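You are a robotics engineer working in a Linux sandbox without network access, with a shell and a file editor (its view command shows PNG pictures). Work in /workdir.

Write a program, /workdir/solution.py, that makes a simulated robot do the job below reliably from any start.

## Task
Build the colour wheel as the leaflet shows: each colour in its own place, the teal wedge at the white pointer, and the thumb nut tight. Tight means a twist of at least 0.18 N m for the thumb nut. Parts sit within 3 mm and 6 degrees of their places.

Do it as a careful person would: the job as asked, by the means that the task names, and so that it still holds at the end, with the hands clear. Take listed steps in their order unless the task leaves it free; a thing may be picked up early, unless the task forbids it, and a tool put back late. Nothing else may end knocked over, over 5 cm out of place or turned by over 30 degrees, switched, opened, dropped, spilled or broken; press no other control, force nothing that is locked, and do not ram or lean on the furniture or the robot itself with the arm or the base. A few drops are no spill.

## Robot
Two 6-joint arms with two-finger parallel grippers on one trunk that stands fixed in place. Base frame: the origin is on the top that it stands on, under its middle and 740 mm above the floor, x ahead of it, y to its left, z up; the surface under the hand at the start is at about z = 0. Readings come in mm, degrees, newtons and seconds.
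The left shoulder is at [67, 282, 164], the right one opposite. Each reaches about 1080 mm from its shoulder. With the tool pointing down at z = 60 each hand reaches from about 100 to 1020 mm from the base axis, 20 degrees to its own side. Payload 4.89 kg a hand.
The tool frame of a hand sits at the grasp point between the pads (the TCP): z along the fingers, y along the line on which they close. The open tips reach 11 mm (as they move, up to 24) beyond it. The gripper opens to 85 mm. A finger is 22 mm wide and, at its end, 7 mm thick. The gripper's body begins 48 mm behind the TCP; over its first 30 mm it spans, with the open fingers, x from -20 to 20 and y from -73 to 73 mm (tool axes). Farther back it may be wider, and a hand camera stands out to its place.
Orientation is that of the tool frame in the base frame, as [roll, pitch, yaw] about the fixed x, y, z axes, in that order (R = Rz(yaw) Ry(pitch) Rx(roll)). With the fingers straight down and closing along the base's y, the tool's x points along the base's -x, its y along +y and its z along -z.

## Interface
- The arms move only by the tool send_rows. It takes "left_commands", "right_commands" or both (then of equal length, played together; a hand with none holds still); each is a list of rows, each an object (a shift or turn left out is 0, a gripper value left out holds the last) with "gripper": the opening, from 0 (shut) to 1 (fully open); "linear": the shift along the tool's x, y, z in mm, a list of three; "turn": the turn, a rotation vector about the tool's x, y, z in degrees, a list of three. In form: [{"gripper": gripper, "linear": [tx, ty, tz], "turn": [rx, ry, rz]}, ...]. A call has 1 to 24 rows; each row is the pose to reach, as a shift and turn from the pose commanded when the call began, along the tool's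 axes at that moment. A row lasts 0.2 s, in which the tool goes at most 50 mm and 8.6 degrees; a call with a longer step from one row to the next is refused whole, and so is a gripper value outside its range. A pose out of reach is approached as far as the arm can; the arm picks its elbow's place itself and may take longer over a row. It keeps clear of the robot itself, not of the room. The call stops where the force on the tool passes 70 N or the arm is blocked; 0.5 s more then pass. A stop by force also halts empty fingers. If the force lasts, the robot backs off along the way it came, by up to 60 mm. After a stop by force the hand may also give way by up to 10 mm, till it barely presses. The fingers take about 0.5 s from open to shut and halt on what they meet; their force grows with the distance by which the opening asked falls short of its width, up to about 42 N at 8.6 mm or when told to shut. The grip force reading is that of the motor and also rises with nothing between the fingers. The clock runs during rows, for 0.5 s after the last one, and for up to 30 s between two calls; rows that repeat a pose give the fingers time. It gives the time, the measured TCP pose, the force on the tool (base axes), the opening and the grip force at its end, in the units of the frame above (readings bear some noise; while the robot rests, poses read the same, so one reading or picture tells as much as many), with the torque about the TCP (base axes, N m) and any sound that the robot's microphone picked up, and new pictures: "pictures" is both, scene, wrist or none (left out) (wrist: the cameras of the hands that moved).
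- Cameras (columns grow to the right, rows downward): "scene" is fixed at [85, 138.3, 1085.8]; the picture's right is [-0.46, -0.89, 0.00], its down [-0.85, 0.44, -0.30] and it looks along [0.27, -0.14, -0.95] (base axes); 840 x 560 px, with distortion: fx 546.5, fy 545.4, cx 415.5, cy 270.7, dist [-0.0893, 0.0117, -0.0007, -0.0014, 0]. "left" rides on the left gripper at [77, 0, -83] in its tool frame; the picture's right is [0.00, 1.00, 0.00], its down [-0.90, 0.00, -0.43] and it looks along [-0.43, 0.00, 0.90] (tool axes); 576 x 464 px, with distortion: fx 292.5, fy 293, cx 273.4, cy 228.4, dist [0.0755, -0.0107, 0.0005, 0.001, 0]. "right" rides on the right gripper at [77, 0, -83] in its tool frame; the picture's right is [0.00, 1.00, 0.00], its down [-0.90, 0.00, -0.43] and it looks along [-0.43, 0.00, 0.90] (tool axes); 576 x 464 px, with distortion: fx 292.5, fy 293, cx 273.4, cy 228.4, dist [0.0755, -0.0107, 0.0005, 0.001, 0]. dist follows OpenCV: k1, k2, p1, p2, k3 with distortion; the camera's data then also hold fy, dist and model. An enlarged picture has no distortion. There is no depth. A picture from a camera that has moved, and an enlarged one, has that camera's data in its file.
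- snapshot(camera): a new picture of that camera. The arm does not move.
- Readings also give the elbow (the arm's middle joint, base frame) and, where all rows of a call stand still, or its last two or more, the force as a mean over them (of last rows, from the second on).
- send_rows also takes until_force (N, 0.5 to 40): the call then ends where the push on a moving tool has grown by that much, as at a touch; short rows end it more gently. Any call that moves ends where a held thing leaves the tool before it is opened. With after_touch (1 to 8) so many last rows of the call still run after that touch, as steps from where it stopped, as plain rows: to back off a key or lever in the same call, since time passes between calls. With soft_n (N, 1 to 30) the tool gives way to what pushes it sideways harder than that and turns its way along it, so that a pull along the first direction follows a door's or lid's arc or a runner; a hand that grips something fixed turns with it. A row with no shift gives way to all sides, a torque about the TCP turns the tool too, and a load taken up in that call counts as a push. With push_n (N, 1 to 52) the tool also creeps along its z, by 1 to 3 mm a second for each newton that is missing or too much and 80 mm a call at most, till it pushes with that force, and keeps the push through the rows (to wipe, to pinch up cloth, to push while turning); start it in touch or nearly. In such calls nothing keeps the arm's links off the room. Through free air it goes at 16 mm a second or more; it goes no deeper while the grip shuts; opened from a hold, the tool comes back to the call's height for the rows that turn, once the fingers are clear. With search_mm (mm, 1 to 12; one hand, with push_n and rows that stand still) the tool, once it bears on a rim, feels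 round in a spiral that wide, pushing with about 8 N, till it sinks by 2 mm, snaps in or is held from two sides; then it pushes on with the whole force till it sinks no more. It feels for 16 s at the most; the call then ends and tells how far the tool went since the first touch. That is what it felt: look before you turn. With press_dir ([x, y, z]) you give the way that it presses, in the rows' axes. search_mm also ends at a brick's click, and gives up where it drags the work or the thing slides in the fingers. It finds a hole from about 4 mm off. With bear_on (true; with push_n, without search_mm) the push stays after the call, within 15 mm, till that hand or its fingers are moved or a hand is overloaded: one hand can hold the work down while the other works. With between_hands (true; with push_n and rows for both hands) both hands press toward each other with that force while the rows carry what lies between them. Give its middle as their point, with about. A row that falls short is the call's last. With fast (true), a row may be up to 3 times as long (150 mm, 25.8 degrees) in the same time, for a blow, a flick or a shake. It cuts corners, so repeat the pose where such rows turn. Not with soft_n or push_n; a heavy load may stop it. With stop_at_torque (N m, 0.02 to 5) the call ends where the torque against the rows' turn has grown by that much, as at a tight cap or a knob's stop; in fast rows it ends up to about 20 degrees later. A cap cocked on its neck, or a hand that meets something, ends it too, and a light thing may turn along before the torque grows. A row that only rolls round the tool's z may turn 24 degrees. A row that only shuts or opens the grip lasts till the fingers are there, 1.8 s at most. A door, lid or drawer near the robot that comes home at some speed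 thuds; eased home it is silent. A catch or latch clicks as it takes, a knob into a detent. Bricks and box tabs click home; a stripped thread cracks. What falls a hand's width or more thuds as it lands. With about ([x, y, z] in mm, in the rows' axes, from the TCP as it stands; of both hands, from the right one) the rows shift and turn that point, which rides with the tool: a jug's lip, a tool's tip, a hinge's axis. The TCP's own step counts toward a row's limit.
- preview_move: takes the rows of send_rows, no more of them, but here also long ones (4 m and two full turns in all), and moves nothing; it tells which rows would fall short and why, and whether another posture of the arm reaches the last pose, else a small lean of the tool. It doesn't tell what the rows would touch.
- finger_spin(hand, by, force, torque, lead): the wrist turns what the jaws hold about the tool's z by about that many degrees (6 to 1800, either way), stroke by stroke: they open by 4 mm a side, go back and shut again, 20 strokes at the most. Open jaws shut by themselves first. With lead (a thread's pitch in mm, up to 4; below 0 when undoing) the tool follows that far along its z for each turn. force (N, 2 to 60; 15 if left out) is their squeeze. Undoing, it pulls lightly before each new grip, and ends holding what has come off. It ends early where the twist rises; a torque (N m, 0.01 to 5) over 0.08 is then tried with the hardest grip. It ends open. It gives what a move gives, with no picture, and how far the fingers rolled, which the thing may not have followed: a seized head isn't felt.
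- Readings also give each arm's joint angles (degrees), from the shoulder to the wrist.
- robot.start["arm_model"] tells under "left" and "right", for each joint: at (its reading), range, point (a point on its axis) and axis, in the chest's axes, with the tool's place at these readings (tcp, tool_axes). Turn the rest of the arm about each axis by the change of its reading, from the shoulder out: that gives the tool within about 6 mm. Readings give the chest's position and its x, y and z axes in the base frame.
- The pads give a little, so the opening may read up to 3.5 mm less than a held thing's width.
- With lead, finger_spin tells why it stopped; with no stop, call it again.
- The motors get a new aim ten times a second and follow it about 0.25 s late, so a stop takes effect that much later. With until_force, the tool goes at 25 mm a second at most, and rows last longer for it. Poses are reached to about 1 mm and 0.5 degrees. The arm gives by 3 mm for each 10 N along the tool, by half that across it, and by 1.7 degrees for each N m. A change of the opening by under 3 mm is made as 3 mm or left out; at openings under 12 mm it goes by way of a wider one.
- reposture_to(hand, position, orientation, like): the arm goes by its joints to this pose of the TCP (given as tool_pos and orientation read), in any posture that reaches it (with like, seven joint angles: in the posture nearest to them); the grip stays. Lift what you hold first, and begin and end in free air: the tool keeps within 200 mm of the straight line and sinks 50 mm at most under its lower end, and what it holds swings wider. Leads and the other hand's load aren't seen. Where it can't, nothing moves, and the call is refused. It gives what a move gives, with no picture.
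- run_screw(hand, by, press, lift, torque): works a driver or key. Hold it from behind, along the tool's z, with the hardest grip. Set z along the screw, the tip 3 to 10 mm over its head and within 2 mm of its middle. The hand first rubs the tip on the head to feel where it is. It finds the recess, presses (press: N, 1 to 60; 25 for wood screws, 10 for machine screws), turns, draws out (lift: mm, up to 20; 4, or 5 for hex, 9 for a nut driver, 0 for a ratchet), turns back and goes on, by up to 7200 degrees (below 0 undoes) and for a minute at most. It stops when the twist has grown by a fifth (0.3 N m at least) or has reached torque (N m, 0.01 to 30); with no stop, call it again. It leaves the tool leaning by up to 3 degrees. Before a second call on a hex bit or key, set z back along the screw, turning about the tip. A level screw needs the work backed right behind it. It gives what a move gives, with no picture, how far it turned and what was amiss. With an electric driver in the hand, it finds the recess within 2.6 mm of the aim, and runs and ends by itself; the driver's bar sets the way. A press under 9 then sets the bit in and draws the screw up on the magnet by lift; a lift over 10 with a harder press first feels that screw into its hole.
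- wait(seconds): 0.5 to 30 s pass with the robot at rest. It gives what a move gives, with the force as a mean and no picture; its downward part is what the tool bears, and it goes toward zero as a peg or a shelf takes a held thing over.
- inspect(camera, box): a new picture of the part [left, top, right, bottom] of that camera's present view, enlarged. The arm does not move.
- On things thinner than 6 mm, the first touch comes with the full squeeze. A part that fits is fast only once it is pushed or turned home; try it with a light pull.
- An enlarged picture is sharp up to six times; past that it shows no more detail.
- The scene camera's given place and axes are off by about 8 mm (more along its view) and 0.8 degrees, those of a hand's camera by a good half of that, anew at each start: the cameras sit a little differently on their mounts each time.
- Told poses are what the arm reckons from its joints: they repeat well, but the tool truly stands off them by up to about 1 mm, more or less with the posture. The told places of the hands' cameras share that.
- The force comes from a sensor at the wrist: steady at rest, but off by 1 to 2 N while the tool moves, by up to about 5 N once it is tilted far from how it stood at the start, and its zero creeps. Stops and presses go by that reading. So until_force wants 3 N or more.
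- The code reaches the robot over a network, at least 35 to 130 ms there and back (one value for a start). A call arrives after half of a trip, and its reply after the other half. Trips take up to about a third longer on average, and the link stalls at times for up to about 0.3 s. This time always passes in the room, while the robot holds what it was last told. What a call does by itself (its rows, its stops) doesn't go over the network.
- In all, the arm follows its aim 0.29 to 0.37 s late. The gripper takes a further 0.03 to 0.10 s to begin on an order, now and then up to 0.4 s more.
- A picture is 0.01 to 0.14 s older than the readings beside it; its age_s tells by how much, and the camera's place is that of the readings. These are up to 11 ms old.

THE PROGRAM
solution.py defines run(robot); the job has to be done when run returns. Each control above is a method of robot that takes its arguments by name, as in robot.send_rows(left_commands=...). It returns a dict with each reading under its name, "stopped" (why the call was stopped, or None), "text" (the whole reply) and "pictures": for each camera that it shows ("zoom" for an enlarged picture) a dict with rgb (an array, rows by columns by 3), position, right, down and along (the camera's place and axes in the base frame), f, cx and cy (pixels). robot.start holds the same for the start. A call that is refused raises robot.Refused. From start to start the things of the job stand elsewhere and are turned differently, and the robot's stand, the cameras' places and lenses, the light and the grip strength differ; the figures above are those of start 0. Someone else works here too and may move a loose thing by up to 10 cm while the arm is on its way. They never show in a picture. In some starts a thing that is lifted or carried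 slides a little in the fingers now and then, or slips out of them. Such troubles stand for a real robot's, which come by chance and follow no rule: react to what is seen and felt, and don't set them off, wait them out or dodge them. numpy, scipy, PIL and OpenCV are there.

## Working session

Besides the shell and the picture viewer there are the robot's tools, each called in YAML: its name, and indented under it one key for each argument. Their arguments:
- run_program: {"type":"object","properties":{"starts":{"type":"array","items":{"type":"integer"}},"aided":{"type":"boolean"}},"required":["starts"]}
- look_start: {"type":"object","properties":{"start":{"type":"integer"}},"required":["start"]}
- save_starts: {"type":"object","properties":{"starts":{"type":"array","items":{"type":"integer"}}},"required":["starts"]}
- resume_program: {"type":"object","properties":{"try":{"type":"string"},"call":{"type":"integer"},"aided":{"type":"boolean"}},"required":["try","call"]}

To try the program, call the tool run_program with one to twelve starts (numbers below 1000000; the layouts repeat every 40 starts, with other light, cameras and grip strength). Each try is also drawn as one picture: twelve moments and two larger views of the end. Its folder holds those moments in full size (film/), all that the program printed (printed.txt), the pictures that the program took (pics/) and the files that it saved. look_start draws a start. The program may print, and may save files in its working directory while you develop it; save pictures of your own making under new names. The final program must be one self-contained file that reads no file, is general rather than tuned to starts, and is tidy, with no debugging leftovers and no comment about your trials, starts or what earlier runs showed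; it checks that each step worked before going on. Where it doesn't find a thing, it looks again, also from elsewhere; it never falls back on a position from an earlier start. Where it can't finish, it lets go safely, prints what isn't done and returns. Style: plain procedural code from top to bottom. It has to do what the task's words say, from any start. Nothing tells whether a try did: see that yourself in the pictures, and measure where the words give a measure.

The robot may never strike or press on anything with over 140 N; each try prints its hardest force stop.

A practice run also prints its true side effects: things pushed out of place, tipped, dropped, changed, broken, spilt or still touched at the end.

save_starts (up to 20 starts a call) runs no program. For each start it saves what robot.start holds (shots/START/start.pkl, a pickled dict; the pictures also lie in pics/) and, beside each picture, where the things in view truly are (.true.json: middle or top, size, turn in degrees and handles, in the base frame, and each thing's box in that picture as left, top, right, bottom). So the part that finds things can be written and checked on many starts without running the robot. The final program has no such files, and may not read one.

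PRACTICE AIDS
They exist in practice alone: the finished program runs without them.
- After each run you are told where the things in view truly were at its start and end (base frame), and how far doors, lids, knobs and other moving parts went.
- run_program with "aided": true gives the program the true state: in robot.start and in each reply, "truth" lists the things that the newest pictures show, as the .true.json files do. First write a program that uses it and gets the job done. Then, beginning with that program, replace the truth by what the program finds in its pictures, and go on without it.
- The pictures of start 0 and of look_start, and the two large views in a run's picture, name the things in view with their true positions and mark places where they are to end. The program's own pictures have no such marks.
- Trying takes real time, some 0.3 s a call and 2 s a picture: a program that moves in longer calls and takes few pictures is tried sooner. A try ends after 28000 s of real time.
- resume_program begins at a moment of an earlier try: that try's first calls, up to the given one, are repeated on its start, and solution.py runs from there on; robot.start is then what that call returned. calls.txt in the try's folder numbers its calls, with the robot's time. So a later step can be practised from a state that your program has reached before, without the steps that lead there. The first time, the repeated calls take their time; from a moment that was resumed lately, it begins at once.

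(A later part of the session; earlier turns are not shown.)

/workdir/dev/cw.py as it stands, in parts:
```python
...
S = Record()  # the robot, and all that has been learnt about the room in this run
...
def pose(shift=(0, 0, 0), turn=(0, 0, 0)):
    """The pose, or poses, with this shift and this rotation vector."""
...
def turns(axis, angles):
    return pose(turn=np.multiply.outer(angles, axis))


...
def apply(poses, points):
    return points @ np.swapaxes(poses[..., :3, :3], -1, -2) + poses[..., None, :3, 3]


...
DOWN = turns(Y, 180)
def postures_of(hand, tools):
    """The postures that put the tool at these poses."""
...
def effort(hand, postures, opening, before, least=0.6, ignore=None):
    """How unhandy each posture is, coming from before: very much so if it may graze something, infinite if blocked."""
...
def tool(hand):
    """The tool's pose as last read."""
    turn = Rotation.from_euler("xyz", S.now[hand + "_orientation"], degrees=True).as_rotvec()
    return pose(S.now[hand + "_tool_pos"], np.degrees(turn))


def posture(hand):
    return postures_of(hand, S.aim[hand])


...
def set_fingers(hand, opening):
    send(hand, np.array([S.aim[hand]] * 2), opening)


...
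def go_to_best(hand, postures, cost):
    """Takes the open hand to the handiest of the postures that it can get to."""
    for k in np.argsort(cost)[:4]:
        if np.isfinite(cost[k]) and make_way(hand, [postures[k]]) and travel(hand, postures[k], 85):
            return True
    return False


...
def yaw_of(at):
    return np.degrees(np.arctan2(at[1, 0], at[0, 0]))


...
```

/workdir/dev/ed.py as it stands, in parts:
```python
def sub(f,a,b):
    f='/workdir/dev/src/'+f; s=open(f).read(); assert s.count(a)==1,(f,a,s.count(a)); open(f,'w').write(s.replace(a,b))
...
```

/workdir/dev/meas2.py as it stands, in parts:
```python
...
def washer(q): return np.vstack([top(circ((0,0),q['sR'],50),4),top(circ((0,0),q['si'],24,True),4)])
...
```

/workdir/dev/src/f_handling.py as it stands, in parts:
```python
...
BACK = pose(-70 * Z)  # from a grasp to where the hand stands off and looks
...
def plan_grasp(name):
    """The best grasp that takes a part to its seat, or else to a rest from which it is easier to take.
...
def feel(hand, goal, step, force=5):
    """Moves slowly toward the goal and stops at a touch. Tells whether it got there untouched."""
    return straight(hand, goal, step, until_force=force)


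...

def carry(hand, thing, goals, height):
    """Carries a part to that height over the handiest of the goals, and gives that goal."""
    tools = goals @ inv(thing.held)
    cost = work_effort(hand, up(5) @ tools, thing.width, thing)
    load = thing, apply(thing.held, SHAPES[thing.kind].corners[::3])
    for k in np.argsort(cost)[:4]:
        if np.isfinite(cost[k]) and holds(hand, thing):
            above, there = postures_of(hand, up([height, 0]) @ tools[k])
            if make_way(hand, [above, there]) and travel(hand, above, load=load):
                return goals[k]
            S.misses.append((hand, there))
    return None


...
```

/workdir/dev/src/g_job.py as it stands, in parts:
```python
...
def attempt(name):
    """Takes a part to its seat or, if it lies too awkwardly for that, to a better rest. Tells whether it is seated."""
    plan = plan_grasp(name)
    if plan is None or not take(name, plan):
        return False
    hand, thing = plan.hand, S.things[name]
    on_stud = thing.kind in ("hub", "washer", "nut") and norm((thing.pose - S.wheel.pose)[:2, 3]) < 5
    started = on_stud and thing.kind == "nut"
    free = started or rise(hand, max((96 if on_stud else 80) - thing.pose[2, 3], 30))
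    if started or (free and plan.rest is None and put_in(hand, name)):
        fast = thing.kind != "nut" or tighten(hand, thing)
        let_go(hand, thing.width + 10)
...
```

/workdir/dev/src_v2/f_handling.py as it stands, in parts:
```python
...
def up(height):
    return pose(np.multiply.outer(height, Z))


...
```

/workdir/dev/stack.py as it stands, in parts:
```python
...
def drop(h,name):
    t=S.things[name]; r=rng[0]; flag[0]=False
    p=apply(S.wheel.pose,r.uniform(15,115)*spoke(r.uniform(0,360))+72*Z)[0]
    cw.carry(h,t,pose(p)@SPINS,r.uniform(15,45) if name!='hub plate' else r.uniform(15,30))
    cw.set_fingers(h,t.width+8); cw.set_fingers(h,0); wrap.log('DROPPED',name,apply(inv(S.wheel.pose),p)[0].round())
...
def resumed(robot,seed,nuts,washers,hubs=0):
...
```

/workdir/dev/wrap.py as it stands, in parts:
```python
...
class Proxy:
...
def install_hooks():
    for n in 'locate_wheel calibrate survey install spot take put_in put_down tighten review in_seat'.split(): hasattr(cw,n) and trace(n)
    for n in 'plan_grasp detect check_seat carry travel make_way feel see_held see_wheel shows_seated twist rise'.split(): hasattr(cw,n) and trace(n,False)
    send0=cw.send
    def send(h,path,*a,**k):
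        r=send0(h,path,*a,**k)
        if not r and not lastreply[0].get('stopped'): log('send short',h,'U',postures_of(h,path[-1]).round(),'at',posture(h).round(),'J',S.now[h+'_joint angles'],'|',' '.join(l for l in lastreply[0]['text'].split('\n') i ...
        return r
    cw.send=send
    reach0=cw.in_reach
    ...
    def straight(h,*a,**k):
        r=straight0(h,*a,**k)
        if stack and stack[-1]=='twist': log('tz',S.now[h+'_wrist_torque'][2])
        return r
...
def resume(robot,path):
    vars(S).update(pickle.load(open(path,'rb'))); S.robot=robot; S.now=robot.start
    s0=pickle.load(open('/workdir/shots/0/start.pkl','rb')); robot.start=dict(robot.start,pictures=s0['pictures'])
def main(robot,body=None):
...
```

View /workdir/dev/a.png

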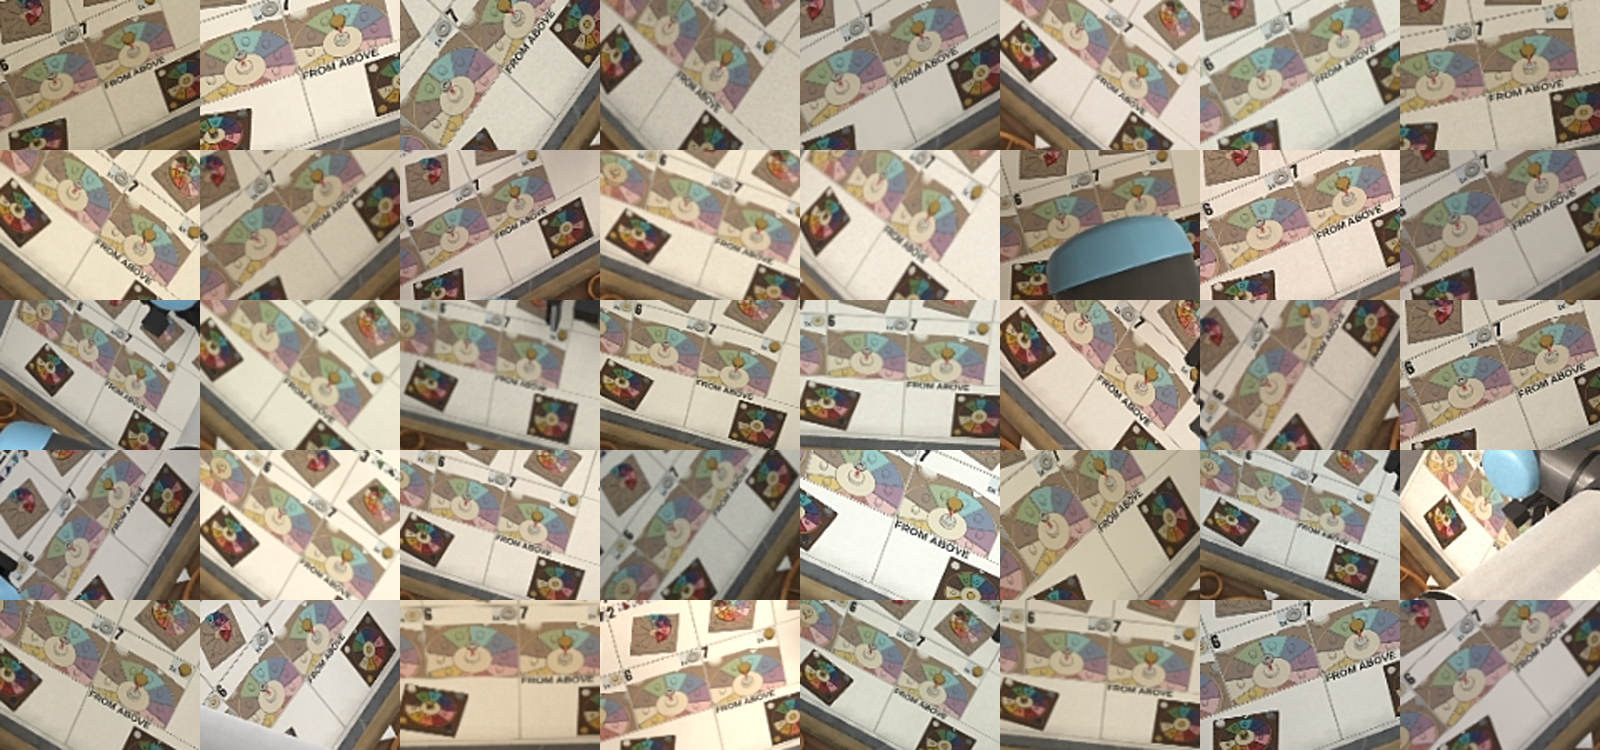

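run_program:
  starts: [304,298,292,303,283,276,277,278,274,267,291,295]

```text
start 304: the program ran to its end; ended at 1285 s after 842 calls; force stops 0; side effects: none; picture: runs/035_start304/film.png
truly, at the start (base frame, mm): teal wedge middle [187.0, -356.0, 23.0], turned -62.0 degrees; navy wedge middle [170.0, 166.0, 16.0], turned 53.0 degrees; plum wedge middle [358.0, -294.0, 28.0], turned -110.0 degrees; pink wedge middle [362.0, 180.0, 28.0], turned 90.0 degrees; red wedge middle [236.0, -242.0, 28.0], turned -127.0 degrees; coral wedge middle [458.0, 180.0, 28.0], turned -90.0 degrees; mustard wedge middle [358.0, -201.0, 28.0], turned -65.0 degrees; cream wedge middle [186.0, 271.0, 23.0], turned -94.0 degrees; brown wedge middle [462.0, -200.0, 28.0], turned 90.0 degrees; sage wedge middle [358.0, 275.0, 28.0], turned -80.0 degrees; white sample disc middle [298.0, 434.0, 17.0], turned 126.0 degrees; grey sample disc middle [214.0, 369.0, 23.0], turned -123.0 degrees; black sample disc middle [445.0, 370.0, 23.0], turned -90.0 degrees; gold sample disc middle [460.0, 275.0, 23.0], turned -90.0 degrees; hub plate middle [465.0, -310.0, 21.0], turned -90.0 degrees; steel washer middle [330.0, -395.0, 22.0], turned -90.0 degrees
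truly, at the end (base frame, mm): teal wedge middle [417.0, -12.0, 51.0], turned -90.0 degrees; navy wedge middle [405.0, -49.0, 51.0], turned -126.0 degrees; plum wedge middle [373.0, -72.0, 51.0], turned -162.0 degrees; pink wedge middle [334.0, -72.0, 51.0], turned 162.0 degrees; red wedge middle [301.0, -48.0, 51.0], turned 126.0 degrees; coral wedge middle [290.0, -11.0, 51.0], turned 90.0 degrees; mustard wedge middle [302.0, 27.0, 51.0], turned 54.0 degrees; cream wedge middle [333.0, 50.0, 51.0], turned 18.0 degrees; brown wedge middle [373.0, 49.0, 51.0], turned -18.0 degrees; sage wedge middle [405.0, 26.0, 51.0], turned -54.0 degrees; white sample disc middle [449.0, 85.0, 47.0], turned 36.0 degrees; grey sample disc middle [450.0, -107.0, 47.0], turned -36.0 degrees; black sample disc middle [257.0, -108.0, 47.0], turned -162.0 degrees; gold sample disc middle [257.0, 84.0, 47.0], turned -120.0 degrees; hub plate middle [353.0, -12.0, 59.0], turned -53.0 degrees; thumb nut middle [354.0, -11.0, 85.0], turned 136.0 degrees
The wheel is built and the thumb nut is tight.

start 298: the program ran to its end; ended at 1305 s after 801 calls; force stops 0; side effects: none; picture: runs/035_start298/film.png
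truly, at the start (base frame, mm): teal wedge middle [183.0, -72.0, 22.0], turned -147.0 degrees; navy wedge middle [285.0, 436.0, 28.0], turned -177.0 degrees; plum wedge middle [358.0, -44.0, 28.0], turned -110.0 degrees; pink wedge middle [362.0, 430.0, 28.0], turned 90.0 degrees; red wedge middle [258.0, 50.0, 28.0], turned -80.0 degrees; coral wedge middle [458.0, 430.0, 28.0], turned -90.0 degrees; mustard wedge middle [358.0, 49.0, 28.0], turned -65.0 degrees; cream wedge middle [158.0, 571.0, 16.0], turned 36.0 degrees; brown wedge middle [462.0, 50.0, 28.0], turned 90.0 degrees; sage wedge middle [358.0, 525.0, 28.0], turned -80.0 degrees; white sample disc middle [322.0, 662.0, 23.0], turned 82.0 degrees; grey sample disc middle [263.0, 646.0, 23.0], turned 1.0 degrees; black sample disc middle [445.0, 620.0, 23.0], turned -90.0 degrees; gold sample disc middle [460.0, 525.0, 23.0], turned -90.0 degrees; hub plate middle [465.0, -60.0, 21.0], turned -90.0 degrees; steel washer middle [330.0, -145.0, 22.0], turned -90.0 degrees
truly, at the end (base frame, mm): teal wedge middle [416.0, 239.0, 51.0], turned -90.0 degrees; navy wedge middle [403.0, 202.0, 51.0], turned -126.0 degrees; plum wedge middle [371.0, 179.0, 51.0], turned -162.0 degrees; pink wedge middle [332.0, 179.0, 51.0], turned 162.0 degrees; red wedge middle [300.0, 202.0, 51.0], turned 126.0 degrees; coral wedge middle [288.0, 240.0, 51.0], turned 90.0 degrees; brown wedge middle [372.0, 300.0, 51.0], turned -18.0 degrees; sage wedge middle [404.0, 277.0, 51.0], turned -54.0 degrees; white sample disc middle [448.0, 335.0, 47.0], turned 16.0 degrees; grey sample disc middle [448.0, 143.0, 47.0], turned -95.0 degrees; black sample disc middle [255.0, 144.0, 47.0], turned -169.0 degrees; gold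 sample disc middle [256.0, 335.0, 47.0], turned -141.0 degrees; hub plate middle [352.0, 239.0, 59.0], turned -63.0 degrees; thumb nut middle [352.0, 240.0, 85.0], turned 76.0 degrees; colour wheel base middle [352.0, 240.0, 48.0], turned -90.0 degrees; colour leaflet middle [631.0, 240.0, 133.0], turned -90.0 degrees
The wheel is built and the thumb nut is tight.

start 292: the program ran to its end; ended at 1359 s after 863 calls; force stops 0; side effects: none; picture: runs/035_start292/film.png
truly, at the start (base frame, mm): teal wedge middle [225.0, -317.0, 28.0], turned 151.0 degrees; navy wedge middle [166.0, 197.0, 16.0], turned -16.0 degrees; plum wedge middle [358.0, -244.0, 28.0], turned -110.0 degrees; pink wedge middle [362.0, 230.0, 28.0], turned 90.0 degrees; red wedge middle [185.0, -187.0, 24.0], turned 118.0 degrees; coral wedge middle [458.0, 230.0, 28.0], turned -90.0 degrees; mustard wedge middle [323.0, -136.0, 28.0], turned -100.0 degrees; cream wedge middle [197.0, 344.0, 25.0], turned 172.0 degrees; brown wedge middle [462.0, -150.0, 28.0], turned 90.0 degrees; sage wedge middle [358.0, 325.0, 28.0], turned -80.0 degrees; white sample disc middle [355.0, 420.0, 23.0], turned -90.0 degrees; grey sample disc middle [248.0, 457.0, 23.0], turned -30.0 degrees; black sample disc middle [445.0, 420.0, 23.0], turned -90.0 degrees; gold sample disc middle [460.0, 325.0, 23.0], turned -90.0 degrees; hub plate middle [465.0, -260.0, 21.0], turned -90.0 degrees; steel washer middle [330.0, -345.0, 22.0], turned -90.0 degrees
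truly, at the end (base frame, mm): teal wedge middle [417.0, 38.0, 51.0], turned -90.0 degrees; navy wedge middle [405.0, 1.0, 51.0], turned -126.0 degrees; plum wedge middle [373.0, -21.0, 51.0], turned -162.0 degrees; pink wedge middle [334.0, -21.0, 51.0], turned 162.0 degrees; red wedge middle [302.0, 1.0, 51.0], turned 126.0 degrees; coral wedge middle [290.0, 39.0, 51.0], turned 90.0 degrees; mustard wedge middle [303.0, 76.0, 51.0], turned 54.0 degrees; cream wedge middle [334.0, 99.0, 51.0], turned 18.0 degrees; brown wedge middle [373.0, 98.0, 51.0], turned -18.0 degrees; sage wedge middle [405.0, 77.0, 51.0], turned -54.0 degrees; white sample disc middle [449.0, 134.0, 47.0], turned -131.0 degrees; grey sample disc middle [449.0, -58.0, 47.0], turned -112.0 degrees; black sample disc middle [257.0, -57.0, 47.0], turned -170.0 degrees; gold sample disc middle [258.0, 135.0, 47.0], turned -136.0 degrees; hub plate middle [354.0, 39.0, 59.0], turned -56.0 degrees; thumb nut middle [354.0, 39.0, 85.0], turned -69.0 degrees
The wheel is built and the thumb nut is tight.

start 303: the program ran to its end; ended at 1298 s after 839 calls; force stops 0; side effects: none; picture: runs/035_start303/film.png
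truly, at the start (base frame, mm): teal wedge middle [168.0, -289.0, 19.0], turned -31.0 degrees; navy wedge middle [186.0, 177.0, 23.0], turned 103.0 degrees; plum wedge middle [358.0, -294.0, 28.0], turned -110.0 degrees; pink wedge middle [362.0, 180.0, 28.0], turned 90.0 degrees; red wedge middle [258.0, -200.0, 28.0], turned -80.0 degrees; coral wedge middle [458.0, 180.0, 28.0], turned -90.0 degrees; mustard wedge middle [358.0, -201.0, 28.0], turned -65.0 degrees; cream wedge middle [185.0, 291.0, 23.0], turned -93.0 degrees; brown wedge middle [462.0, -200.0, 28.0], turned 90.0 degrees; sage wedge middle [358.0, 275.0, 28.0], turned -80.0 degrees; white sample disc middle [355.0, 370.0, 23.0], turned -90.0 degrees; grey sample disc middle [238.0, 379.0, 23.0], turned 92.0 degrees; black sample disc middle [302.0, 434.0, 17.0], turned -145.0 degrees; gold sample disc middle [460.0, 275.0, 23.0], turned -90.0 degrees; hub plate middle [465.0, -310.0, 21.0], turned -90.0 degrees; steel washer middle [330.0, -395.0, 22.0], turned -90.0 degrees
truly, at the end (base frame, mm): teal wedge middle [417.0, -11.0, 51.0], turned -89.0 degrees; navy wedge middle [404.0, -49.0, 51.0], turned -126.0 degrees; plum wedge middle [373.0, -72.0, 51.0], turned -162.0 degrees; pink wedge middle [334.0, -72.0, 51.0], turned 162.0 degrees; red wedge middle [302.0, -49.0, 51.0], turned 126.0 degrees; coral wedge middle [290.0, -12.0, 51.0], turned 91.0 degrees; mustard wedge middle [302.0, 25.0, 51.0], turned 54.0 degrees; cream wedge middle [333.0, 49.0, 51.0], turned 18.0 degrees; brown wedge middle [373.0, 49.0, 51.0], turned -18.0 degrees; sage wedge middle [404.0, 26.0, 51.0], turned -54.0 degrees; white sample disc middle [449.0, 85.0, 47.0], turned -117.0 degrees; grey sample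 disc middle [449.0, -108.0, 47.0], turned 148.0 degrees; black sample disc middle [257.0, -108.0, 47.0], turned 102.0 degrees; gold sample disc middle [256.0, 84.0, 47.0], turned -126.0 degrees; hub plate middle [353.0, -12.0, 59.0], turned -50.0 degrees; steel washer middle [353.0, -12.0, 70.0], turned -20.0 degrees
The wheel is built and the thumb nut is tight.

start 283: the program ran to its end; ended at 1285 s after 811 calls; force stops 0; side effects: none; picture: runs/035_start283/film.png
truly, at the start (base frame, mm): teal wedge middle [164.0, -267.0, 16.0], turned -177.0 degrees; navy wedge middle [258.0, 179.0, 28.0], turned -65.0 degrees; plum wedge middle [358.0, -294.0, 28.0], turned -110.0 degrees; pink wedge middle [362.0, 180.0, 28.0], turned 90.0 degrees; red wedge middle [257.0, -233.0, 28.0], turned 9.0 degrees; coral wedge middle [484.0, 171.0, 28.0], turned -163.0 degrees; mustard wedge middle [358.0, -201.0, 28.0], turned -65.0 degrees; cream wedge middle [243.0, 278.0, 28.0], turned 24.0 degrees; brown wedge middle [462.0, -200.0, 28.0], turned 90.0 degrees; sage wedge middle [358.0, 275.0, 28.0], turned -80.0 degrees; white sample disc middle [208.0, 375.0, 23.0], turned 85.0 degrees; grey sample disc middle [265.0, 370.0, 23.0], turned -90.0 degrees; black sample disc middle [445.0, 370.0, 23.0], turned -90.0 degrees; gold sample disc middle [460.0, 275.0, 23.0], turned -90.0 degrees; hub plate middle [465.0, -310.0, 21.0], turned -90.0 degrees; steel washer middle [330.0, -395.0, 22.0], turned -90.0 degrees
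truly, at the end (base frame, mm): teal wedge middle [417.0, -9.0, 51.0], turned -90.0 degrees; navy wedge middle [404.0, -46.0, 51.0], turned -126.0 degrees; plum wedge middle [372.0, -69.0, 51.0], turned -163.0 degrees; pink wedge middle [333.0, -70.0, 51.0], turned 162.0 degrees; red wedge middle [301.0, -47.0, 51.0], turned 126.0 degrees; coral wedge middle [289.0, -8.0, 51.0], turned 90.0 degrees; mustard wedge middle [302.0, 29.0, 51.0], turned 54.0 degrees; cream wedge middle [334.0, 52.0, 51.0], turned 18.0 degrees; brown wedge middle [373.0, 51.0, 51.0], turned -18.0 degrees; sage wedge middle [405.0, 28.0, 51.0], turned -54.0 degrees; white sample disc middle [450.0, 87.0, 47.0], turned 49.0 degrees; grey sample disc middle [448.0, -105.0, 47.0], turned -144.0 degrees; black sample disc middle [256.0, -105.0, 47.0], turned -153.0 degrees; gold sample disc middle [257.0, 87.0, 47.0], turned -135.0 degrees; hub plate middle [353.0, -9.0, 59.0], turned -55.0 degrees; thumb nut middle [353.0, -9.0, 85.0], turned -172.0 degrees
The wheel is built and the thumb nut is tight.

start 276: the program ran to its end; ended at 1316 s after 852 calls; force stops 0; side effects: none; picture: runs/035_start276/film.png
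truly, at the start (base frame, mm): teal wedge middle [196.0, -268.0, 25.0], turned 3.0 degrees; navy wedge middle [258.0, 229.0, 28.0], turned -65.0 degrees; plum wedge middle [358.0, -244.0, 28.0], turned -110.0 degrees; pink wedge middle [362.0, 230.0, 28.0], turned 90.0 degrees; red wedge middle [208.0, -155.0, 28.0], turned -79.0 degrees; coral wedge middle [458.0, 230.0, 28.0], turned -90.0 degrees; mustard wedge middle [358.0, -151.0, 28.0], turned -65.0 degrees; cream wedge middle [197.0, 372.0, 26.0], turned 88.0 degrees; brown wedge middle [462.0, -150.0, 28.0], turned 90.0 degrees; sage wedge middle [358.0, 325.0, 28.0], turned -80.0 degrees; white sample disc middle [199.0, 485.0, 17.0], turned -107.0 degrees; grey sample disc middle [266.0, 465.0, 23.0], turned 100.0 degrees; black sample disc middle [445.0, 420.0, 23.0], turned -90.0 degrees; gold sample disc middle [460.0, 325.0, 23.0], turned -90.0 degrees; hub plate middle [465.0, -260.0, 21.0], turned -90.0 degrees; steel washer middle [330.0, -345.0, 22.0], turned -90.0 degrees
truly, at the end (base frame, mm): teal wedge middle [417.0, 41.0, 51.0], turned -90.0 degrees; navy wedge middle [404.0, 3.0, 51.0], turned -126.0 degrees; plum wedge middle [373.0, -19.0, 51.0], turned -161.0 degrees; pink wedge middle [333.0, -20.0, 51.0], turned 162.0 degrees; red wedge middle [302.0, 4.0, 51.0], turned 126.0 degrees; coral wedge middle [289.0, 41.0, 51.0], turned 90.0 degrees; mustard wedge middle [302.0, 79.0, 51.0], turned 54.0 degrees; cream wedge middle [334.0, 101.0, 51.0], turned 18.0 degrees; brown wedge middle [372.0, 102.0, 51.0], turned -18.0 degrees; sage wedge middle [404.0, 79.0, 51.0], turned -53.0 degrees; white sample disc middle [449.0, 138.0, 47.0], turned 146.0 degrees; grey sample disc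 middle [450.0, -55.0, 47.0], turned 42.0 degrees; black sample disc middle [258.0, -55.0, 47.0], turned -157.0 degrees; gold sample disc middle [256.0, 137.0, 47.0], turned -123.0 degrees; hub plate middle [352.0, 41.0, 59.0], turned -57.0 degrees; steel washer middle [354.0, 41.0, 70.0], turned -39.0 degrees
The wheel is built and the thumb nut is tight.

start 277: the program ran to its end; ended at 1262 s after 816 calls; force stops 0; side effects: none; picture: runs/035_start277/film.png
truly, at the start (base frame, mm): teal wedge middle [167.0, -310.0, 20.0], turned -57.0 degrees; navy wedge middle [159.0, 251.0, 16.0], turned -79.0 degrees; plum wedge middle [358.0, -244.0, 28.0], turned -110.0 degrees; pink wedge middle [362.0, 230.0, 28.0], turned 90.0 degrees; red wedge middle [258.0, -150.0, 28.0], turned -80.0 degrees; coral wedge middle [458.0, 230.0, 28.0], turned -90.0 degrees; mustard wedge middle [358.0, -151.0, 28.0], turned -65.0 degrees; cream wedge middle [258.0, 326.0, 28.0], turned -110.0 degrees; brown wedge middle [462.0, -150.0, 28.0], turned 90.0 degrees; sage wedge middle [358.0, 325.0, 28.0], turned -80.0 degrees; white sample disc middle [267.0, 453.0, 23.0], turned -101.0 degrees; grey sample disc middle [209.0, 464.0, 23.0], turned 114.0 degrees; black sample disc middle [445.0, 420.0, 23.0], turned -90.0 degrees; gold sample disc middle [460.0, 325.0, 23.0], turned -90.0 degrees; hub plate middle [465.0, -260.0, 21.0], turned -90.0 degrees; steel washer middle [330.0, -345.0, 22.0], turned -90.0 degrees
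truly, at the end (base frame, mm): teal wedge middle [416.0, 41.0, 51.0], turned -90.0 degrees; navy wedge middle [405.0, 4.0, 51.0], turned -126.0 degrees; plum wedge middle [373.0, -20.0, 51.0], turned -162.0 degrees; pink wedge middle [333.0, -19.0, 51.0], turned 162.0 degrees; red wedge middle [301.0, 4.0, 51.0], turned 126.0 degrees; coral wedge middle [289.0, 41.0, 51.0], turned 89.0 degrees; mustard wedge middle [302.0, 79.0, 51.0], turned 54.0 degrees; cream wedge middle [334.0, 102.0, 51.0], turned 18.0 degrees; brown wedge middle [373.0, 102.0, 51.0], turned -18.0 degrees; sage wedge middle [406.0, 78.0, 51.0], turned -54.0 degrees; white sample disc middle [449.0, 137.0, 47.0], turned -164.0 degrees; grey sample disc middle [449.0, -55.0, 47.0], turned 158.0 degrees; black sample disc middle [257.0, -55.0, 47.0], turned -163.0 degrees; gold sample disc middle [258.0, 138.0, 47.0], turned -133.0 degrees; hub plate middle [354.0, 41.0, 59.0], turned -49.0 degrees; thumb nut middle [353.0, 41.0, 85.0], turned 18.0 degrees
The wheel is built and the thumb nut is tight.

start 278: the program ran to its end; ended at 1515 s after 919 calls; force stops 0; side effects: none; picture: runs/035_start278/film.png
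truly, at the start (base frame, mm): teal wedge middle [166.0, -261.0, 20.0], turned -59.0 degrees; navy wedge middle [258.0, 229.0, 28.0], turned -65.0 degrees; plum wedge middle [358.0, -244.0, 28.0], turned -110.0 degrees; pink wedge middle [362.0, 230.0, 28.0], turned 90.0 degrees; red wedge middle [225.0, -156.0, 28.0], turned 128.0 degrees; coral wedge middle [478.0, 248.0, 28.0], turned -83.0 degrees; mustard wedge middle [382.0, -146.0, 28.0], turned 176.0 degrees; cream wedge middle [273.0, 325.0, 28.0], turned 6.0 degrees; brown wedge middle [462.0, -150.0, 28.0], turned 90.0 degrees; sage wedge middle [358.0, 325.0, 28.0], turned -80.0 degrees; white sample disc middle [250.0, 462.0, 23.0], turned -160.0 degrees; grey sample disc middle [181.0, 412.0, 18.0], turned 86.0 degrees; black sample disc middle [445.0, 420.0, 23.0], turned -90.0 degrees; gold sample disc middle [312.0, 403.0, 23.0], turned 96.0 degrees; hub plate middle [465.0, -260.0, 21.0], turned -90.0 degrees; steel washer middle [330.0, -345.0, 22.0], turned -90.0 degrees
truly, at the end (base frame, mm): teal wedge middle [416.0, 40.0, 51.0], turned -90.0 degrees; navy wedge middle [403.0, 4.0, 51.0], turned -126.0 degrees; plum wedge middle [372.0, -20.0, 51.0], turned -162.0 degrees; pink wedge middle [333.0, -20.0, 51.0], turned 161.0 degrees; red wedge middle [301.0, 4.0, 51.0], turned 126.0 degrees; coral wedge middle [289.0, 41.0, 51.0], turned 90.0 degrees; mustard wedge middle [301.0, 79.0, 51.0], turned 54.0 degrees; cream wedge middle [333.0, 101.0, 51.0], turned 18.0 degrees; brown wedge middle [373.0, 102.0, 51.0], turned -18.0 degrees; sage wedge middle [404.0, 78.0, 51.0], turned -54.0 degrees; white sample disc middle [449.0, 137.0, 47.0], turned 125.0 degrees; grey sample disc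 middle [449.0, -56.0, 47.0], turned 33.0 degrees; black sample disc middle [256.0, -55.0, 47.0], turned -170.0 degrees; gold sample disc middle [257.0, 137.0, 47.0], turned 41.0 degrees; hub plate middle [353.0, 42.0, 59.0], turned -45.0 degrees; steel washer middle [353.0, 41.0, 70.0], turned -31.0 degrees
The wheel is built and the thumb nut is tight.

start 274: the program ran to its end; ended at 1317 s after 841 calls; force stops 0; side effects: none; picture: runs/035_start274/film.png
truly, at the start (base frame, mm): teal wedge middle [206.0, -256.0, 28.0], turned 164.0 degrees; navy wedge middle [208.0, 179.0, 28.0], turned -65.0 degrees; plum wedge middle [308.0, -294.0, 28.0], turned -110.0 degrees; pink wedge middle [312.0, 180.0, 28.0], turned 90.0 degrees; red wedge middle [117.0, -205.0, 16.0], turned 14.0 degrees; coral wedge middle [408.0, 180.0, 28.0], turned -90.0 degrees; mustard wedge middle [308.0, -201.0, 28.0], turned -65.0 degrees; cream wedge middle [110.0, 288.0, 16.0], turned -134.0 degrees; brown wedge middle [412.0, -200.0, 28.0], turned 90.0 degrees; sage wedge middle [308.0, 275.0, 28.0], turned -80.0 degrees; white sample disc middle [305.0, 370.0, 23.0], turned -90.0 degrees; grey sample disc middle [238.0, 417.0, 23.0], turned 6.0 degrees; black sample disc middle [395.0, 370.0, 23.0], turned -90.0 degrees; gold sample disc middle [249.0, 358.0, 23.0], turned 79.0 degrees; hub plate middle [415.0, -310.0, 21.0], turned -90.0 degrees; steel washer middle [280.0, -395.0, 22.0], turned -90.0 degrees
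truly, at the end (base frame, mm): teal wedge middle [368.0, -11.0, 51.0], turned -90.0 degrees; navy wedge middle [356.0, -49.0, 51.0], turned -127.0 degrees; plum wedge middle [323.0, -72.0, 51.0], turned -162.0 degrees; pink wedge middle [284.0, -72.0, 51.0], turned 162.0 degrees; red wedge middle [252.0, -49.0, 51.0], turned 126.0 degrees; coral wedge middle [241.0, -11.0, 51.0], turned 90.0 degrees; mustard wedge middle [253.0, 26.0, 51.0], turned 54.0 degrees; cream wedge middle [285.0, 50.0, 51.0], turned 18.0 degrees; brown wedge middle [324.0, 49.0, 51.0], turned -18.0 degrees; sage wedge middle [356.0, 26.0, 51.0], turned -54.0 degrees; white sample disc middle [400.0, 85.0, 47.0], turned -128.0 degrees; grey sample disc middle [400.0, -107.0, 47.0], turned 42.0 degrees; black sample disc middle [208.0, -107.0, 47.0], turned -165.0 degrees; gold sample disc middle [209.0, 85.0, 47.0], turned 21.0 degrees; hub plate middle [304.0, -12.0, 59.0], turned -40.0 degrees; thumb nut middle [304.0, -11.0, 85.0], turned -101.0 degrees
The wheel is built and the thumb nut is tight.

start 267: the program ran to its end; ended at 1462 s after 964 calls; force stops 0; side effects: none; picture: runs/035_start267/film.png
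truly, at the start (base frame, mm): teal wedge middle [264.0, -160.0, 28.0], turned -85.0 degrees; plum wedge middle [358.0, -144.0, 28.0], turned -110.0 degrees; pink wedge middle [362.0, 330.0, 28.0], turned 90.0 degrees; red wedge middle [172.0, -98.0, 21.0], turned 96.0 degrees; coral wedge middle [458.0, 330.0, 28.0], turned -90.0 degrees; mustard wedge middle [358.0, -51.0, 28.0], turned -65.0 degrees; cream wedge middle [217.0, 446.0, 28.0], turned 1.0 degrees; brown wedge middle [462.0, -50.0, 28.0], turned 90.0 degrees; sage wedge middle [358.0, 425.0, 28.0], turned -80.0 degrees; white sample disc middle [355.0, 520.0, 23.0], turned -90.0 degrees; grey sample disc middle [198.0, 582.0, 17.0], turned -77.0 degrees; black sample disc middle [301.0, 531.0, 23.0], turned -163.0 degrees; gold sample disc middle [460.0, 425.0, 23.0], turned -90.0 degrees; hub plate middle [465.0, -160.0, 21.0], turned -90.0 degrees; steel washer middle [330.0, -245.0, 22.0], turned -90.0 degrees; thumb nut middle [170.0, -263.0, 14.0], turned 159.0 degrees
truly, at the end (base frame, mm): teal wedge middle [416.0, 142.0, 51.0], turned -90.0 degrees; navy wedge middle [404.0, 104.0, 51.0], turned -126.0 degrees; plum wedge middle [371.0, 81.0, 51.0], turned -162.0 degrees; pink wedge middle [332.0, 81.0, 51.0], turned 162.0 degrees; red wedge middle [301.0, 105.0, 51.0], turned 126.0 degrees; coral wedge middle [289.0, 142.0, 51.0], turned 90.0 degrees; mustard wedge middle [301.0, 180.0, 51.0], turned 54.0 degrees; cream wedge middle [332.0, 203.0, 51.0], turned 19.0 degrees; brown wedge middle [372.0, 202.0, 51.0], turned -18.0 degrees; sage wedge middle [403.0, 180.0, 51.0], turned -54.0 degrees; white sample disc middle [448.0, 238.0, 47.0], turned -137.0 degrees; grey sample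 disc middle [448.0, 47.0, 47.0], turned 156.0 degrees; black sample disc middle [256.0, 46.0, 47.0], turned 102.0 degrees; gold sample disc middle [255.0, 237.0, 47.0], turned -116.0 degrees; hub plate middle [353.0, 142.0, 59.0], turned -64.0 degrees; steel washer middle [352.0, 142.0, 70.0], turned -54.0 degrees
The wheel is built and the thumb nut is tight.

start 291: the program ran to its end; ended at 1462 s after 983 calls; force stops 0; side effects: none; picture: runs/035_start291/film.png
truly, at the start (base frame, mm): teal wedge middle [173.0, -249.0, 22.0], turned -90.0 degrees; navy wedge middle [258.0, 229.0, 28.0], turned -65.0 degrees; plum wedge middle [358.0, -244.0, 28.0], turned -110.0 degrees; pink wedge middle [362.0, 230.0, 28.0], turned 90.0 degrees; red wedge middle [247.0, -144.0, 28.0], turned 169.0 degrees; coral wedge middle [458.0, 230.0, 28.0], turned -90.0 degrees; mustard wedge middle [358.0, -151.0, 28.0], turned -65.0 degrees; cream wedge middle [234.0, 339.0, 28.0], turned 144.0 degrees; brown wedge middle [462.0, -150.0, 28.0], turned 90.0 degrees; sage wedge middle [358.0, 325.0, 28.0], turned -80.0 degrees; white sample disc middle [355.0, 420.0, 23.0], turned -90.0 degrees; grey sample disc middle [233.0, 452.0, 23.0], turned 129.0 degrees; black sample disc middle [445.0, 420.0, 23.0], turned -90.0 degrees; gold sample disc middle [460.0, 325.0, 23.0], turned -90.0 degrees; hub plate middle [465.0, -260.0, 21.0], turned -90.0 degrees; steel washer middle [330.0, -345.0, 22.0], turned -90.0 degrees
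truly, at the end (base frame, mm): teal wedge middle [416.0, 41.0, 51.0], turned -90.0 degrees; navy wedge middle [404.0, 4.0, 51.0], turned -126.0 degrees; plum wedge middle [373.0, -19.0, 51.0], turned -162.0 degrees; pink wedge middle [334.0, -19.0, 51.0], turned 162.0 degrees; red wedge middle [301.0, 4.0, 51.0], turned 126.0 degrees; coral wedge middle [289.0, 41.0, 51.0], turned 90.0 degrees; mustard wedge middle [301.0, 78.0, 51.0], turned 54.0 degrees; cream wedge middle [333.0, 102.0, 51.0], turned 18.0 degrees; brown wedge middle [372.0, 102.0, 51.0], turned -18.0 degrees; sage wedge middle [404.0, 79.0, 51.0], turned -53.0 degrees; white sample disc middle [448.0, 137.0, 47.0], turned -138.0 degrees; grey sample disc middle [450.0, -54.0, 47.0], turned 164.0 degrees; black sample disc middle [257.0, -55.0, 47.0], turned -168.0 degrees; gold sample disc middle [256.0, 137.0, 47.0], turned 85.0 degrees; hub plate middle [352.0, 42.0, 59.0], turned -53.0 degrees; steel washer middle [353.0, 41.0, 70.0], turned -39.0 degrees
The wheel is built and the thumb nut is tight.

start 295: the program ran to its end; ended at 1501 s after 935 calls; force stops 0; side effects: none; picture: runs/035_start295/film.png
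truly, at the start (base frame, mm): teal wedge middle [155.0, -264.0, 16.0], turned -123.0 degrees; navy wedge middle [243.0, 195.0, 28.0], turned -60.0 degrees; plum wedge middle [358.0, -294.0, 28.0], turned -110.0 degrees; pink wedge middle [362.0, 180.0, 28.0], turned 90.0 degrees; red wedge middle [258.0, -200.0, 28.0], turned -80.0 degrees; coral wedge middle [458.0, 180.0, 28.0], turned -90.0 degrees; mustard wedge middle [358.0, -201.0, 28.0], turned -65.0 degrees; cream wedge middle [230.0, 287.0, 28.0], turned -107.0 degrees; brown wedge middle [462.0, -200.0, 28.0], turned 90.0 degrees; sage wedge middle [358.0, 275.0, 28.0], turned -80.0 degrees; white sample disc middle [316.0, 431.0, 18.0], turned 31.0 degrees; grey sample disc middle [207.0, 429.0, 19.0], turned 24.0 degrees; black sample disc middle [445.0, 370.0, 23.0], turned -90.0 degrees; gold sample disc middle [460.0, 275.0, 23.0], turned -90.0 degrees; hub plate middle [465.0, -310.0, 21.0], turned -90.0 degrees; steel washer middle [330.0, -395.0, 22.0], turned -90.0 degrees
truly, at the end (base frame, mm): teal wedge middle [417.0, -11.0, 51.0], turned -90.0 degrees; navy wedge middle [404.0, -48.0, 51.0], turned -126.0 degrees; plum wedge middle [372.0, -70.0, 51.0], turned -162.0 degrees; pink wedge middle [333.0, -71.0, 51.0], turned 162.0 degrees; red wedge middle [301.0, -48.0, 51.0], turned 126.0 degrees; coral wedge middle [289.0, -10.0, 51.0], turned 90.0 degrees; mustard wedge middle [302.0, 27.0, 51.0], turned 54.0 degrees; cream wedge middle [334.0, 50.0, 51.0], turned 18.0 degrees; brown wedge middle [373.0, 50.0, 51.0], turned -18.0 degrees; sage wedge middle [404.0, 27.0, 51.0], turned -54.0 degrees; white sample disc middle [448.0, 85.0, 47.0], turned 34.0 degrees; grey sample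 disc middle [449.0, -107.0, 47.0], turned 105.0 degrees; black sample disc middle [257.0, -107.0, 47.0], turned -154.0 degrees; gold sample disc middle [257.0, 85.0, 47.0], turned -129.0 degrees; hub plate middle [353.0, -10.0, 59.0], turned -29.0 degrees; steel washer middle [353.0, -11.0, 70.0], turned -39.0 degrees
The wheel is built and the thumb nut is tight.
```

```bash
cd /workdir/dev; for d in ../runs/035_*; do echo "== ${d##*_}"; grep "rise False\|take False\|put_in False\|put_down [lr]\|= in_seat False\|holds False\|= spot False\|travel False\|plan_grasp None\|send short\|see_held False\|see_wheel False\|check_seat False" $d/log.txt | awk '{k=$3" "$4" "$5; if(k!=l) printf "%s:%s; ",$1,k; l=k}' | sed 's/= //g; s/ False//g' | cut -c1-900; echo; done; tail -8 ../runs/035_start298/log.txt | cut -c1-200
```

```text
== start267
116:spot; 

== start274
92:travel; 92:put_in; 92:holds 0.0; 742:put_down right nut[; 

== start276
98:holds 0.0; 98:see_held; 98:put_in; 98:holds 0.0; 525:take; 627:rise; 627:holds 0.0; 

== start277

== start278
527:spot; 615:put_down right disc[178.9; 711:send short left; 711:travel; 

== start283

== start291
603:holds 0.0; 605:take; 609:spot; 628:put_down left disc[424.; 786:spot; 835:take; 877:put_down left nut[; 903:put_down left nut[433.8; 

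== start292
764:put_down right nut[; 

== start295
487:travel; 487:holds 0.0; 487:put_in; 487:holds 0.0; 502:put_down left disc[388.3; 794:rise; 794:holds 0.0; 816:put_down right nut[; 

== start298

== start303
745:put_down right nut[; 

== start304
206:rise; 206:holds 0.0; 762:put_down right nut[; 

 797 1301.3     fit 153 see_wheel wheel s0.66 d [0.94 0.37 0.01] r [-0.  -0.  -0.1]
 799 1302.7     fit 154 shows_seated disc s0.70 d [-0.   -0.05  0.17] r [-0.   0.  -0.3]
 799 1302.7   = in_seat True cpu1.4
 799 1302.7   fit 155 shows_seated disc s0.88 d [-0.72 -0.14  0.02] r [-0.1 -0.1  0.1]
 799 1302.7   fit  shows_seated disc s0.91 d [-1.52 -0.61  0.02] r [ 0.1 -0.1  0. ]
 799 1302.7   fit  shows_seated disc s0.67 d [-1.54 -0.35  0.01] r [-0.   0.1 -0.1]
 799 1302.7  = review None cpu2.1
 801 1305.3 END cpu 133
```

View /workdir/runs/035_start298/film.png

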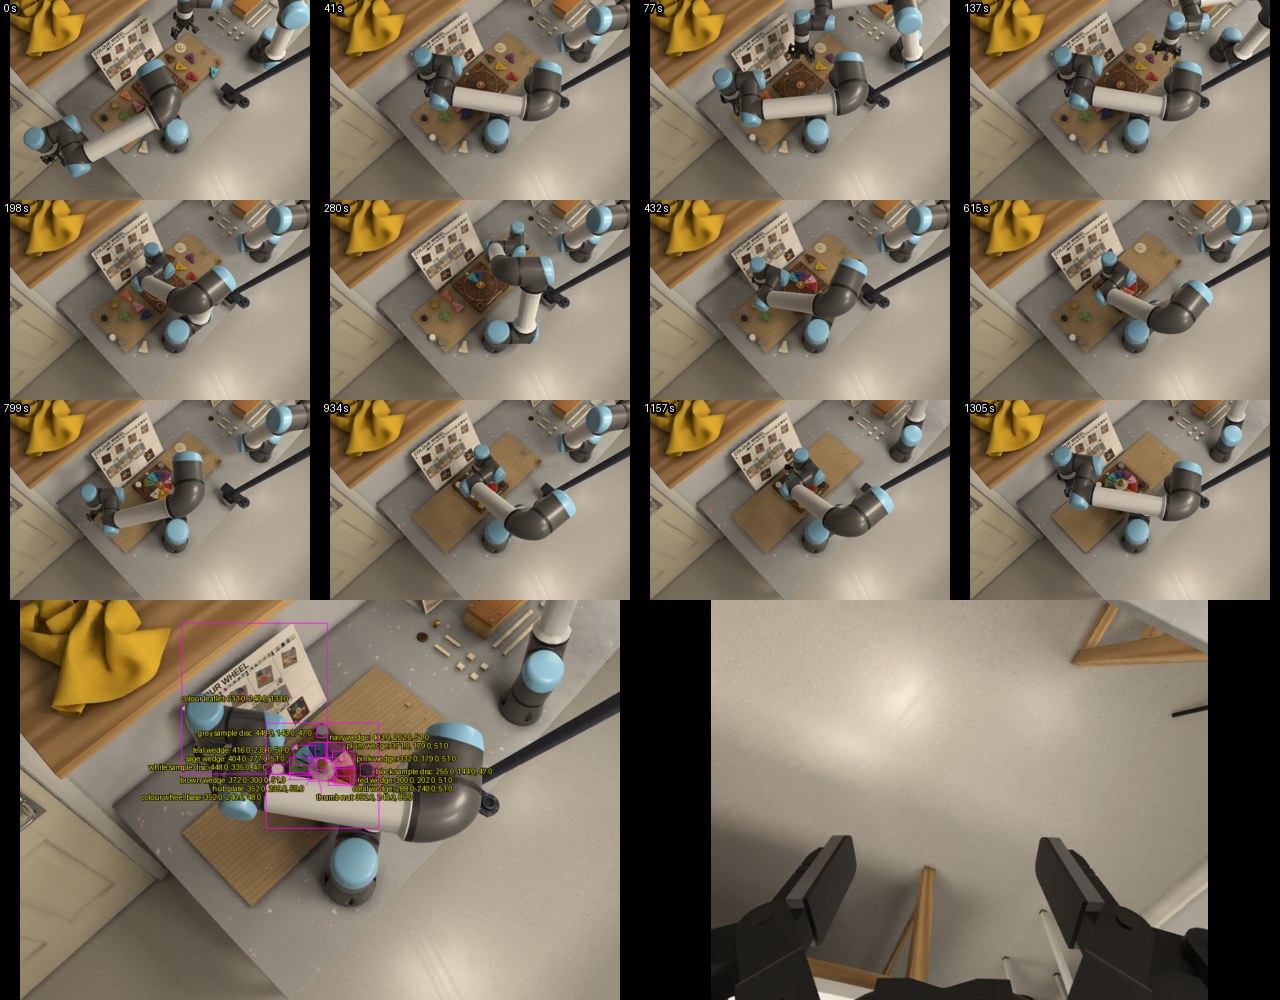

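```bash
cd /workdir/dev; for d in ../runs/0*; do if grep -q "RESULT\|DROPPED\|TUMBLED" $d/log.txt 2>/dev/null; then echo "${d##*/}: drops $(grep -c 'DROPPED\|TUMBLED' $d/log.txt) | $(head -c 300 $d/printed.txt | tr '\n' ' ')"; fi; done; cat drops.py tumble.py
```

```text
025_start163: drops 7 | Not done: navy wedge, plum wedge, mustard wedge, cream wedge, white disc, grey disc, black disc, gold disc, hub plate, washer, thumb nut 
025_start165: drops 4 | Not done: teal wedge, navy wedge, plum wedge, pink wedge, red wedge, coral wedge, mustard wedge, cream wedge, brown wedge, sage wedge, white disc, grey disc, black disc, gold disc, hub plate, washer, thumb nut 
025_start166: drops 6 | Not done: teal wedge, navy wedge, plum wedge, pink wedge, red wedge, coral wedge, mustard wedge, cream wedge, brown wedge, sage wedge, white disc, grey disc, black disc, gold disc, hub plate, washer, thumb nut 
025_start171: drops 6 | Not done: teal wedge, cream wedge, white disc, grey disc, black disc, gold disc, hub plate, washer, thumb nut 
027_start168: drops 7 | sage  1 217; plum  1 286; navy  1 429; cream 1 557; gold  1 632; hub p 1 727; washe 0 975; 
027_start170: drops 7 | pink  1 290; brown 1 402; navy  1 496; teal  1 676; white 1 750; hub p 1 816; washe 1 889; 
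027_start172: drops 7 | navy  1 224; musta 1 310; teal  1 386; cream 1 519; gold  1 589; hub p 1 664; washe 0 825; 
027_start174: drops 4 | pink  0 504; plum  1 597; coral 0 1232; musta 0 1501; 
027_start176: drops 7 | pink  1 251; coral 0 735; red w 1 873; brown 1 992; black 1 1066; hub p 1 1144; washe 1 1208; 
027_start177: drops 7 | coral 1 234; plum  1 510; red w 1 593; pink  1 717; white 1 788; hub p 1 875; washe 1 986; 
030_start258: drops 3 | in True thu 1 145; thu 1 240; was 0 422; 
031_start258: drops 0 | in True was 0 240; 
032_start258: drops 0 | was 0 303; 
033_start258: drops 1 | was 0 306; 
"""practice only: lets parts fall on purpose while carried, to test the recovery"""
import wrap,cw,numpy as np
from cw import *
def arm(p=0.6,only=None,seed=None,late=0.5):
    send0=cw.send; done={}; 
    def send(h,path,opening=None,**k):
        name=wrap.cur[0]
        rng=S.__dict__.setdefault('rng',np.random.default_rng(int(abs(S.now['left_tool_pos'][0])*10) if seed is None else seed))
        if 'carry' in wrap.stack and 'put_in' in wrap.stack and 'make_way' not in wrap.stack and (only is None or any(o in name for o in only)):
            if name not in done:
                done[name]=rng.random()>(1 if KIT[name][0] in('washer','hub','nut') else p)
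            far=norm((path[-1]-S.wheel.pose)[:2,3])
            if not done[name] and far<150:
                done[name]=True
                n=len(path); j=int(rng.integers(max(n-4,0),n)) if rng.random()<late else int(rng.integers(0,n))
                j=min(j,19); rows=rows_for(h,path[:j+2]); rows[j]['gripper']=float(min((width(h)+8)/85,1))
                S.now=S.robot.send_rows(**{h+'_commands':rows}); S.aim[h]=path[:j+2][-1]
                wrap.log('DROPPED',name,tool(h)[:3,3].round(),'local',apply(inv(S.wheel.pose),tool(h)[:3,3])[0].round())
                send0(h,np.array([S.aim[h]]*3),0); return False
        return send0(h,path,opening,**k)
    cw.send=send
def main(robot,**k):
    def body(r): arm(**k); cw.run(r)
    wrap.main(robot,body)
"""practice only: tumbles parts on purpose, then lets the program recover them"""
import wrap,cw,drops,numpy as np
from cw import *
def tumble(name,rng):
    wrap.cur[0]=name; S.looks,S.misses=[],[]
    if not cw.find_part(name): return
    thing=S.things[name]; part=rolled_level(thing); best=None
    for hand in S.hands:
        for g in grasps(thing.kind):
            if g.end==1 and abs(g.lean)==50:
                c=work_effort(hand,part@g.tools,g.width,thing)+rng.uniform(0,30,len(g.tools))
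                if best is None or c.min()<best.cost: best=Record(cost=c.min(),hand=hand,width=g.width,rest=100,part=part,shallow=False,tool=g.tools[c.argmin()])
    if not np.isfinite(best.cost) or not cw.take(name,best): return
    h=best.hand; cw.rise(h,60); goals=rests(h,thing,102)
    if rng.random()<0.4:
        p=apply(S.wheel.pose,rng.uniform(50,90)*spoke(rng.uniform(0,360)))[0]; goals[:,:2,3]=p[:2]; goals[:,2,3]+=56
        cw.carry(h,thing,goals,rng.uniform(10,30))
    else: cw.carry(h,thing,goals,rng.uniform(40,75))
    cw.set_fingers(h,best.width+25); thing.pose=tool(h)@thing.held; cw.settle()
    thing.pose[2,3]=min(grounds_near(middle_of(thing),0)); wrap.log('TUMBLED',name,apply(inv(S.wheel.pose),middle_of(thing))[0].round())
def main(robot,limit=1500,order=None):
    def body(r):
        cw.TIME_LIMIT=limit; cw.begin(r); rng=np.random.default_rng(int(abs(S.now['left_tool_pos'][0])*10))
        drops.arm(only=('hub','washer','nut'),late=0.3); cw.tighten=lambda h,n:True
        cw.locate_wheel(); [cw.calibrate(h) for h in SIDE]; cw.survey(); names=list(KIT)
        todo=[names[k] for k in rng.permutation(10)[:4]]+[names[10+rng.integers(4)]]
        todo=todo[:2]+['hub plate','washer']+todo[2:] if False else todo+['hub plate','washer']
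        for name in todo:
            if out_of_time(): break
            if KIT[name][0] in('wedge','disc'): tumble(name,rng)
            cw.install(name); wrap.log('RESULT',name,name in S.seated); print(name[:5],int(name in S.seated),int(S.now['t']),end='; ')
    wrap.main(robot,body)
```

```bash
cd /workdir/dev; export OMP_NUM_THREADS=1 OPENBLAS_NUM_THREADS=1; rm -rf src_v7; cp -r src src_v7; python3 - <<'E'
from ed import *
sub('f_handling.py','''def carry(hand, thing''','''def slide_out(washer):
    """Slides the washer outward under the shut fingertips if it lies among the knobs, where no grip has room."""
    x, y, z = apply(inv(S.wheel.pose), washer.pose[:3, 3])[0]
    if not (42 < np.hypot(x, y) < 82 and z < 62):
        return False
    lane = S.wheel.pose @ turns(Z, 18 + 36 * (np.degrees(np.arctan2(y, x)) // 36))
    tools = pose(washer.pose[:3, 3] + 65 * Z) @ turns(Z, yaw_of(lane) + np.array([0, 180])) @ DOWN
    for hand in S.hands:
        postures = postures_of(hand, tools)
        if go_to_best(hand, postures, effort(hand, postures, 85, posture(hand))):
            set_fingers(hand, 0)
            feel(hand, up(-48) @ S.aim[hand], 2.4)
            for radius in max(np.hypot(x, y), 52), 90:
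                shift = (apply(lane, radius * X)[0] - tool(hand)[:3, 3]) * (1, 1, 0)
                straight(hand, pose(shift) @ S.aim[hand], 3, push_n=4)
                S.aim[hand] = tool(hand)
            straight(hand, S.aim[hand] @ BACK, 18)
            return True
    return False


def carry(hand, thing''')
sub('g_job.py','''    plan = plan_grasp(name)
''','''    if name == "washer" and slide_out(S.things[name]):
        return False
    plan = plan_grasp(name)
''')
s=open('wrap.py').read()
s=s.replace("tighten review in_seat'","tighten review in_seat slide_out'").replace("S.robot=robot; S.now=robot.start\n","S.robot=robot; S.now=robot.start; S.upset=set(getattr(S,'taken',()))|set(getattr(S,'upset',()))\n")
open('wrap.py','w').write(s)
s=open('stack.py').read()
s=s.replace("r.uniform(15,115)*spoke","r.uniform(25,95)*spoke")
open('stack.py','w').write(s)
E
python3 build.py; cat > ../solution.py <<'E'
import os,sys
os.environ.setdefault('OMP_NUM_THREADS','1'); os.environ.setdefault('OPENBLAS_NUM_THREADS','1')
sys.path.insert(0,'/workdir/dev')
import stack
def run(robot): stack.resumed(robot,2,0,6)
E
```

```text
(no output)
```

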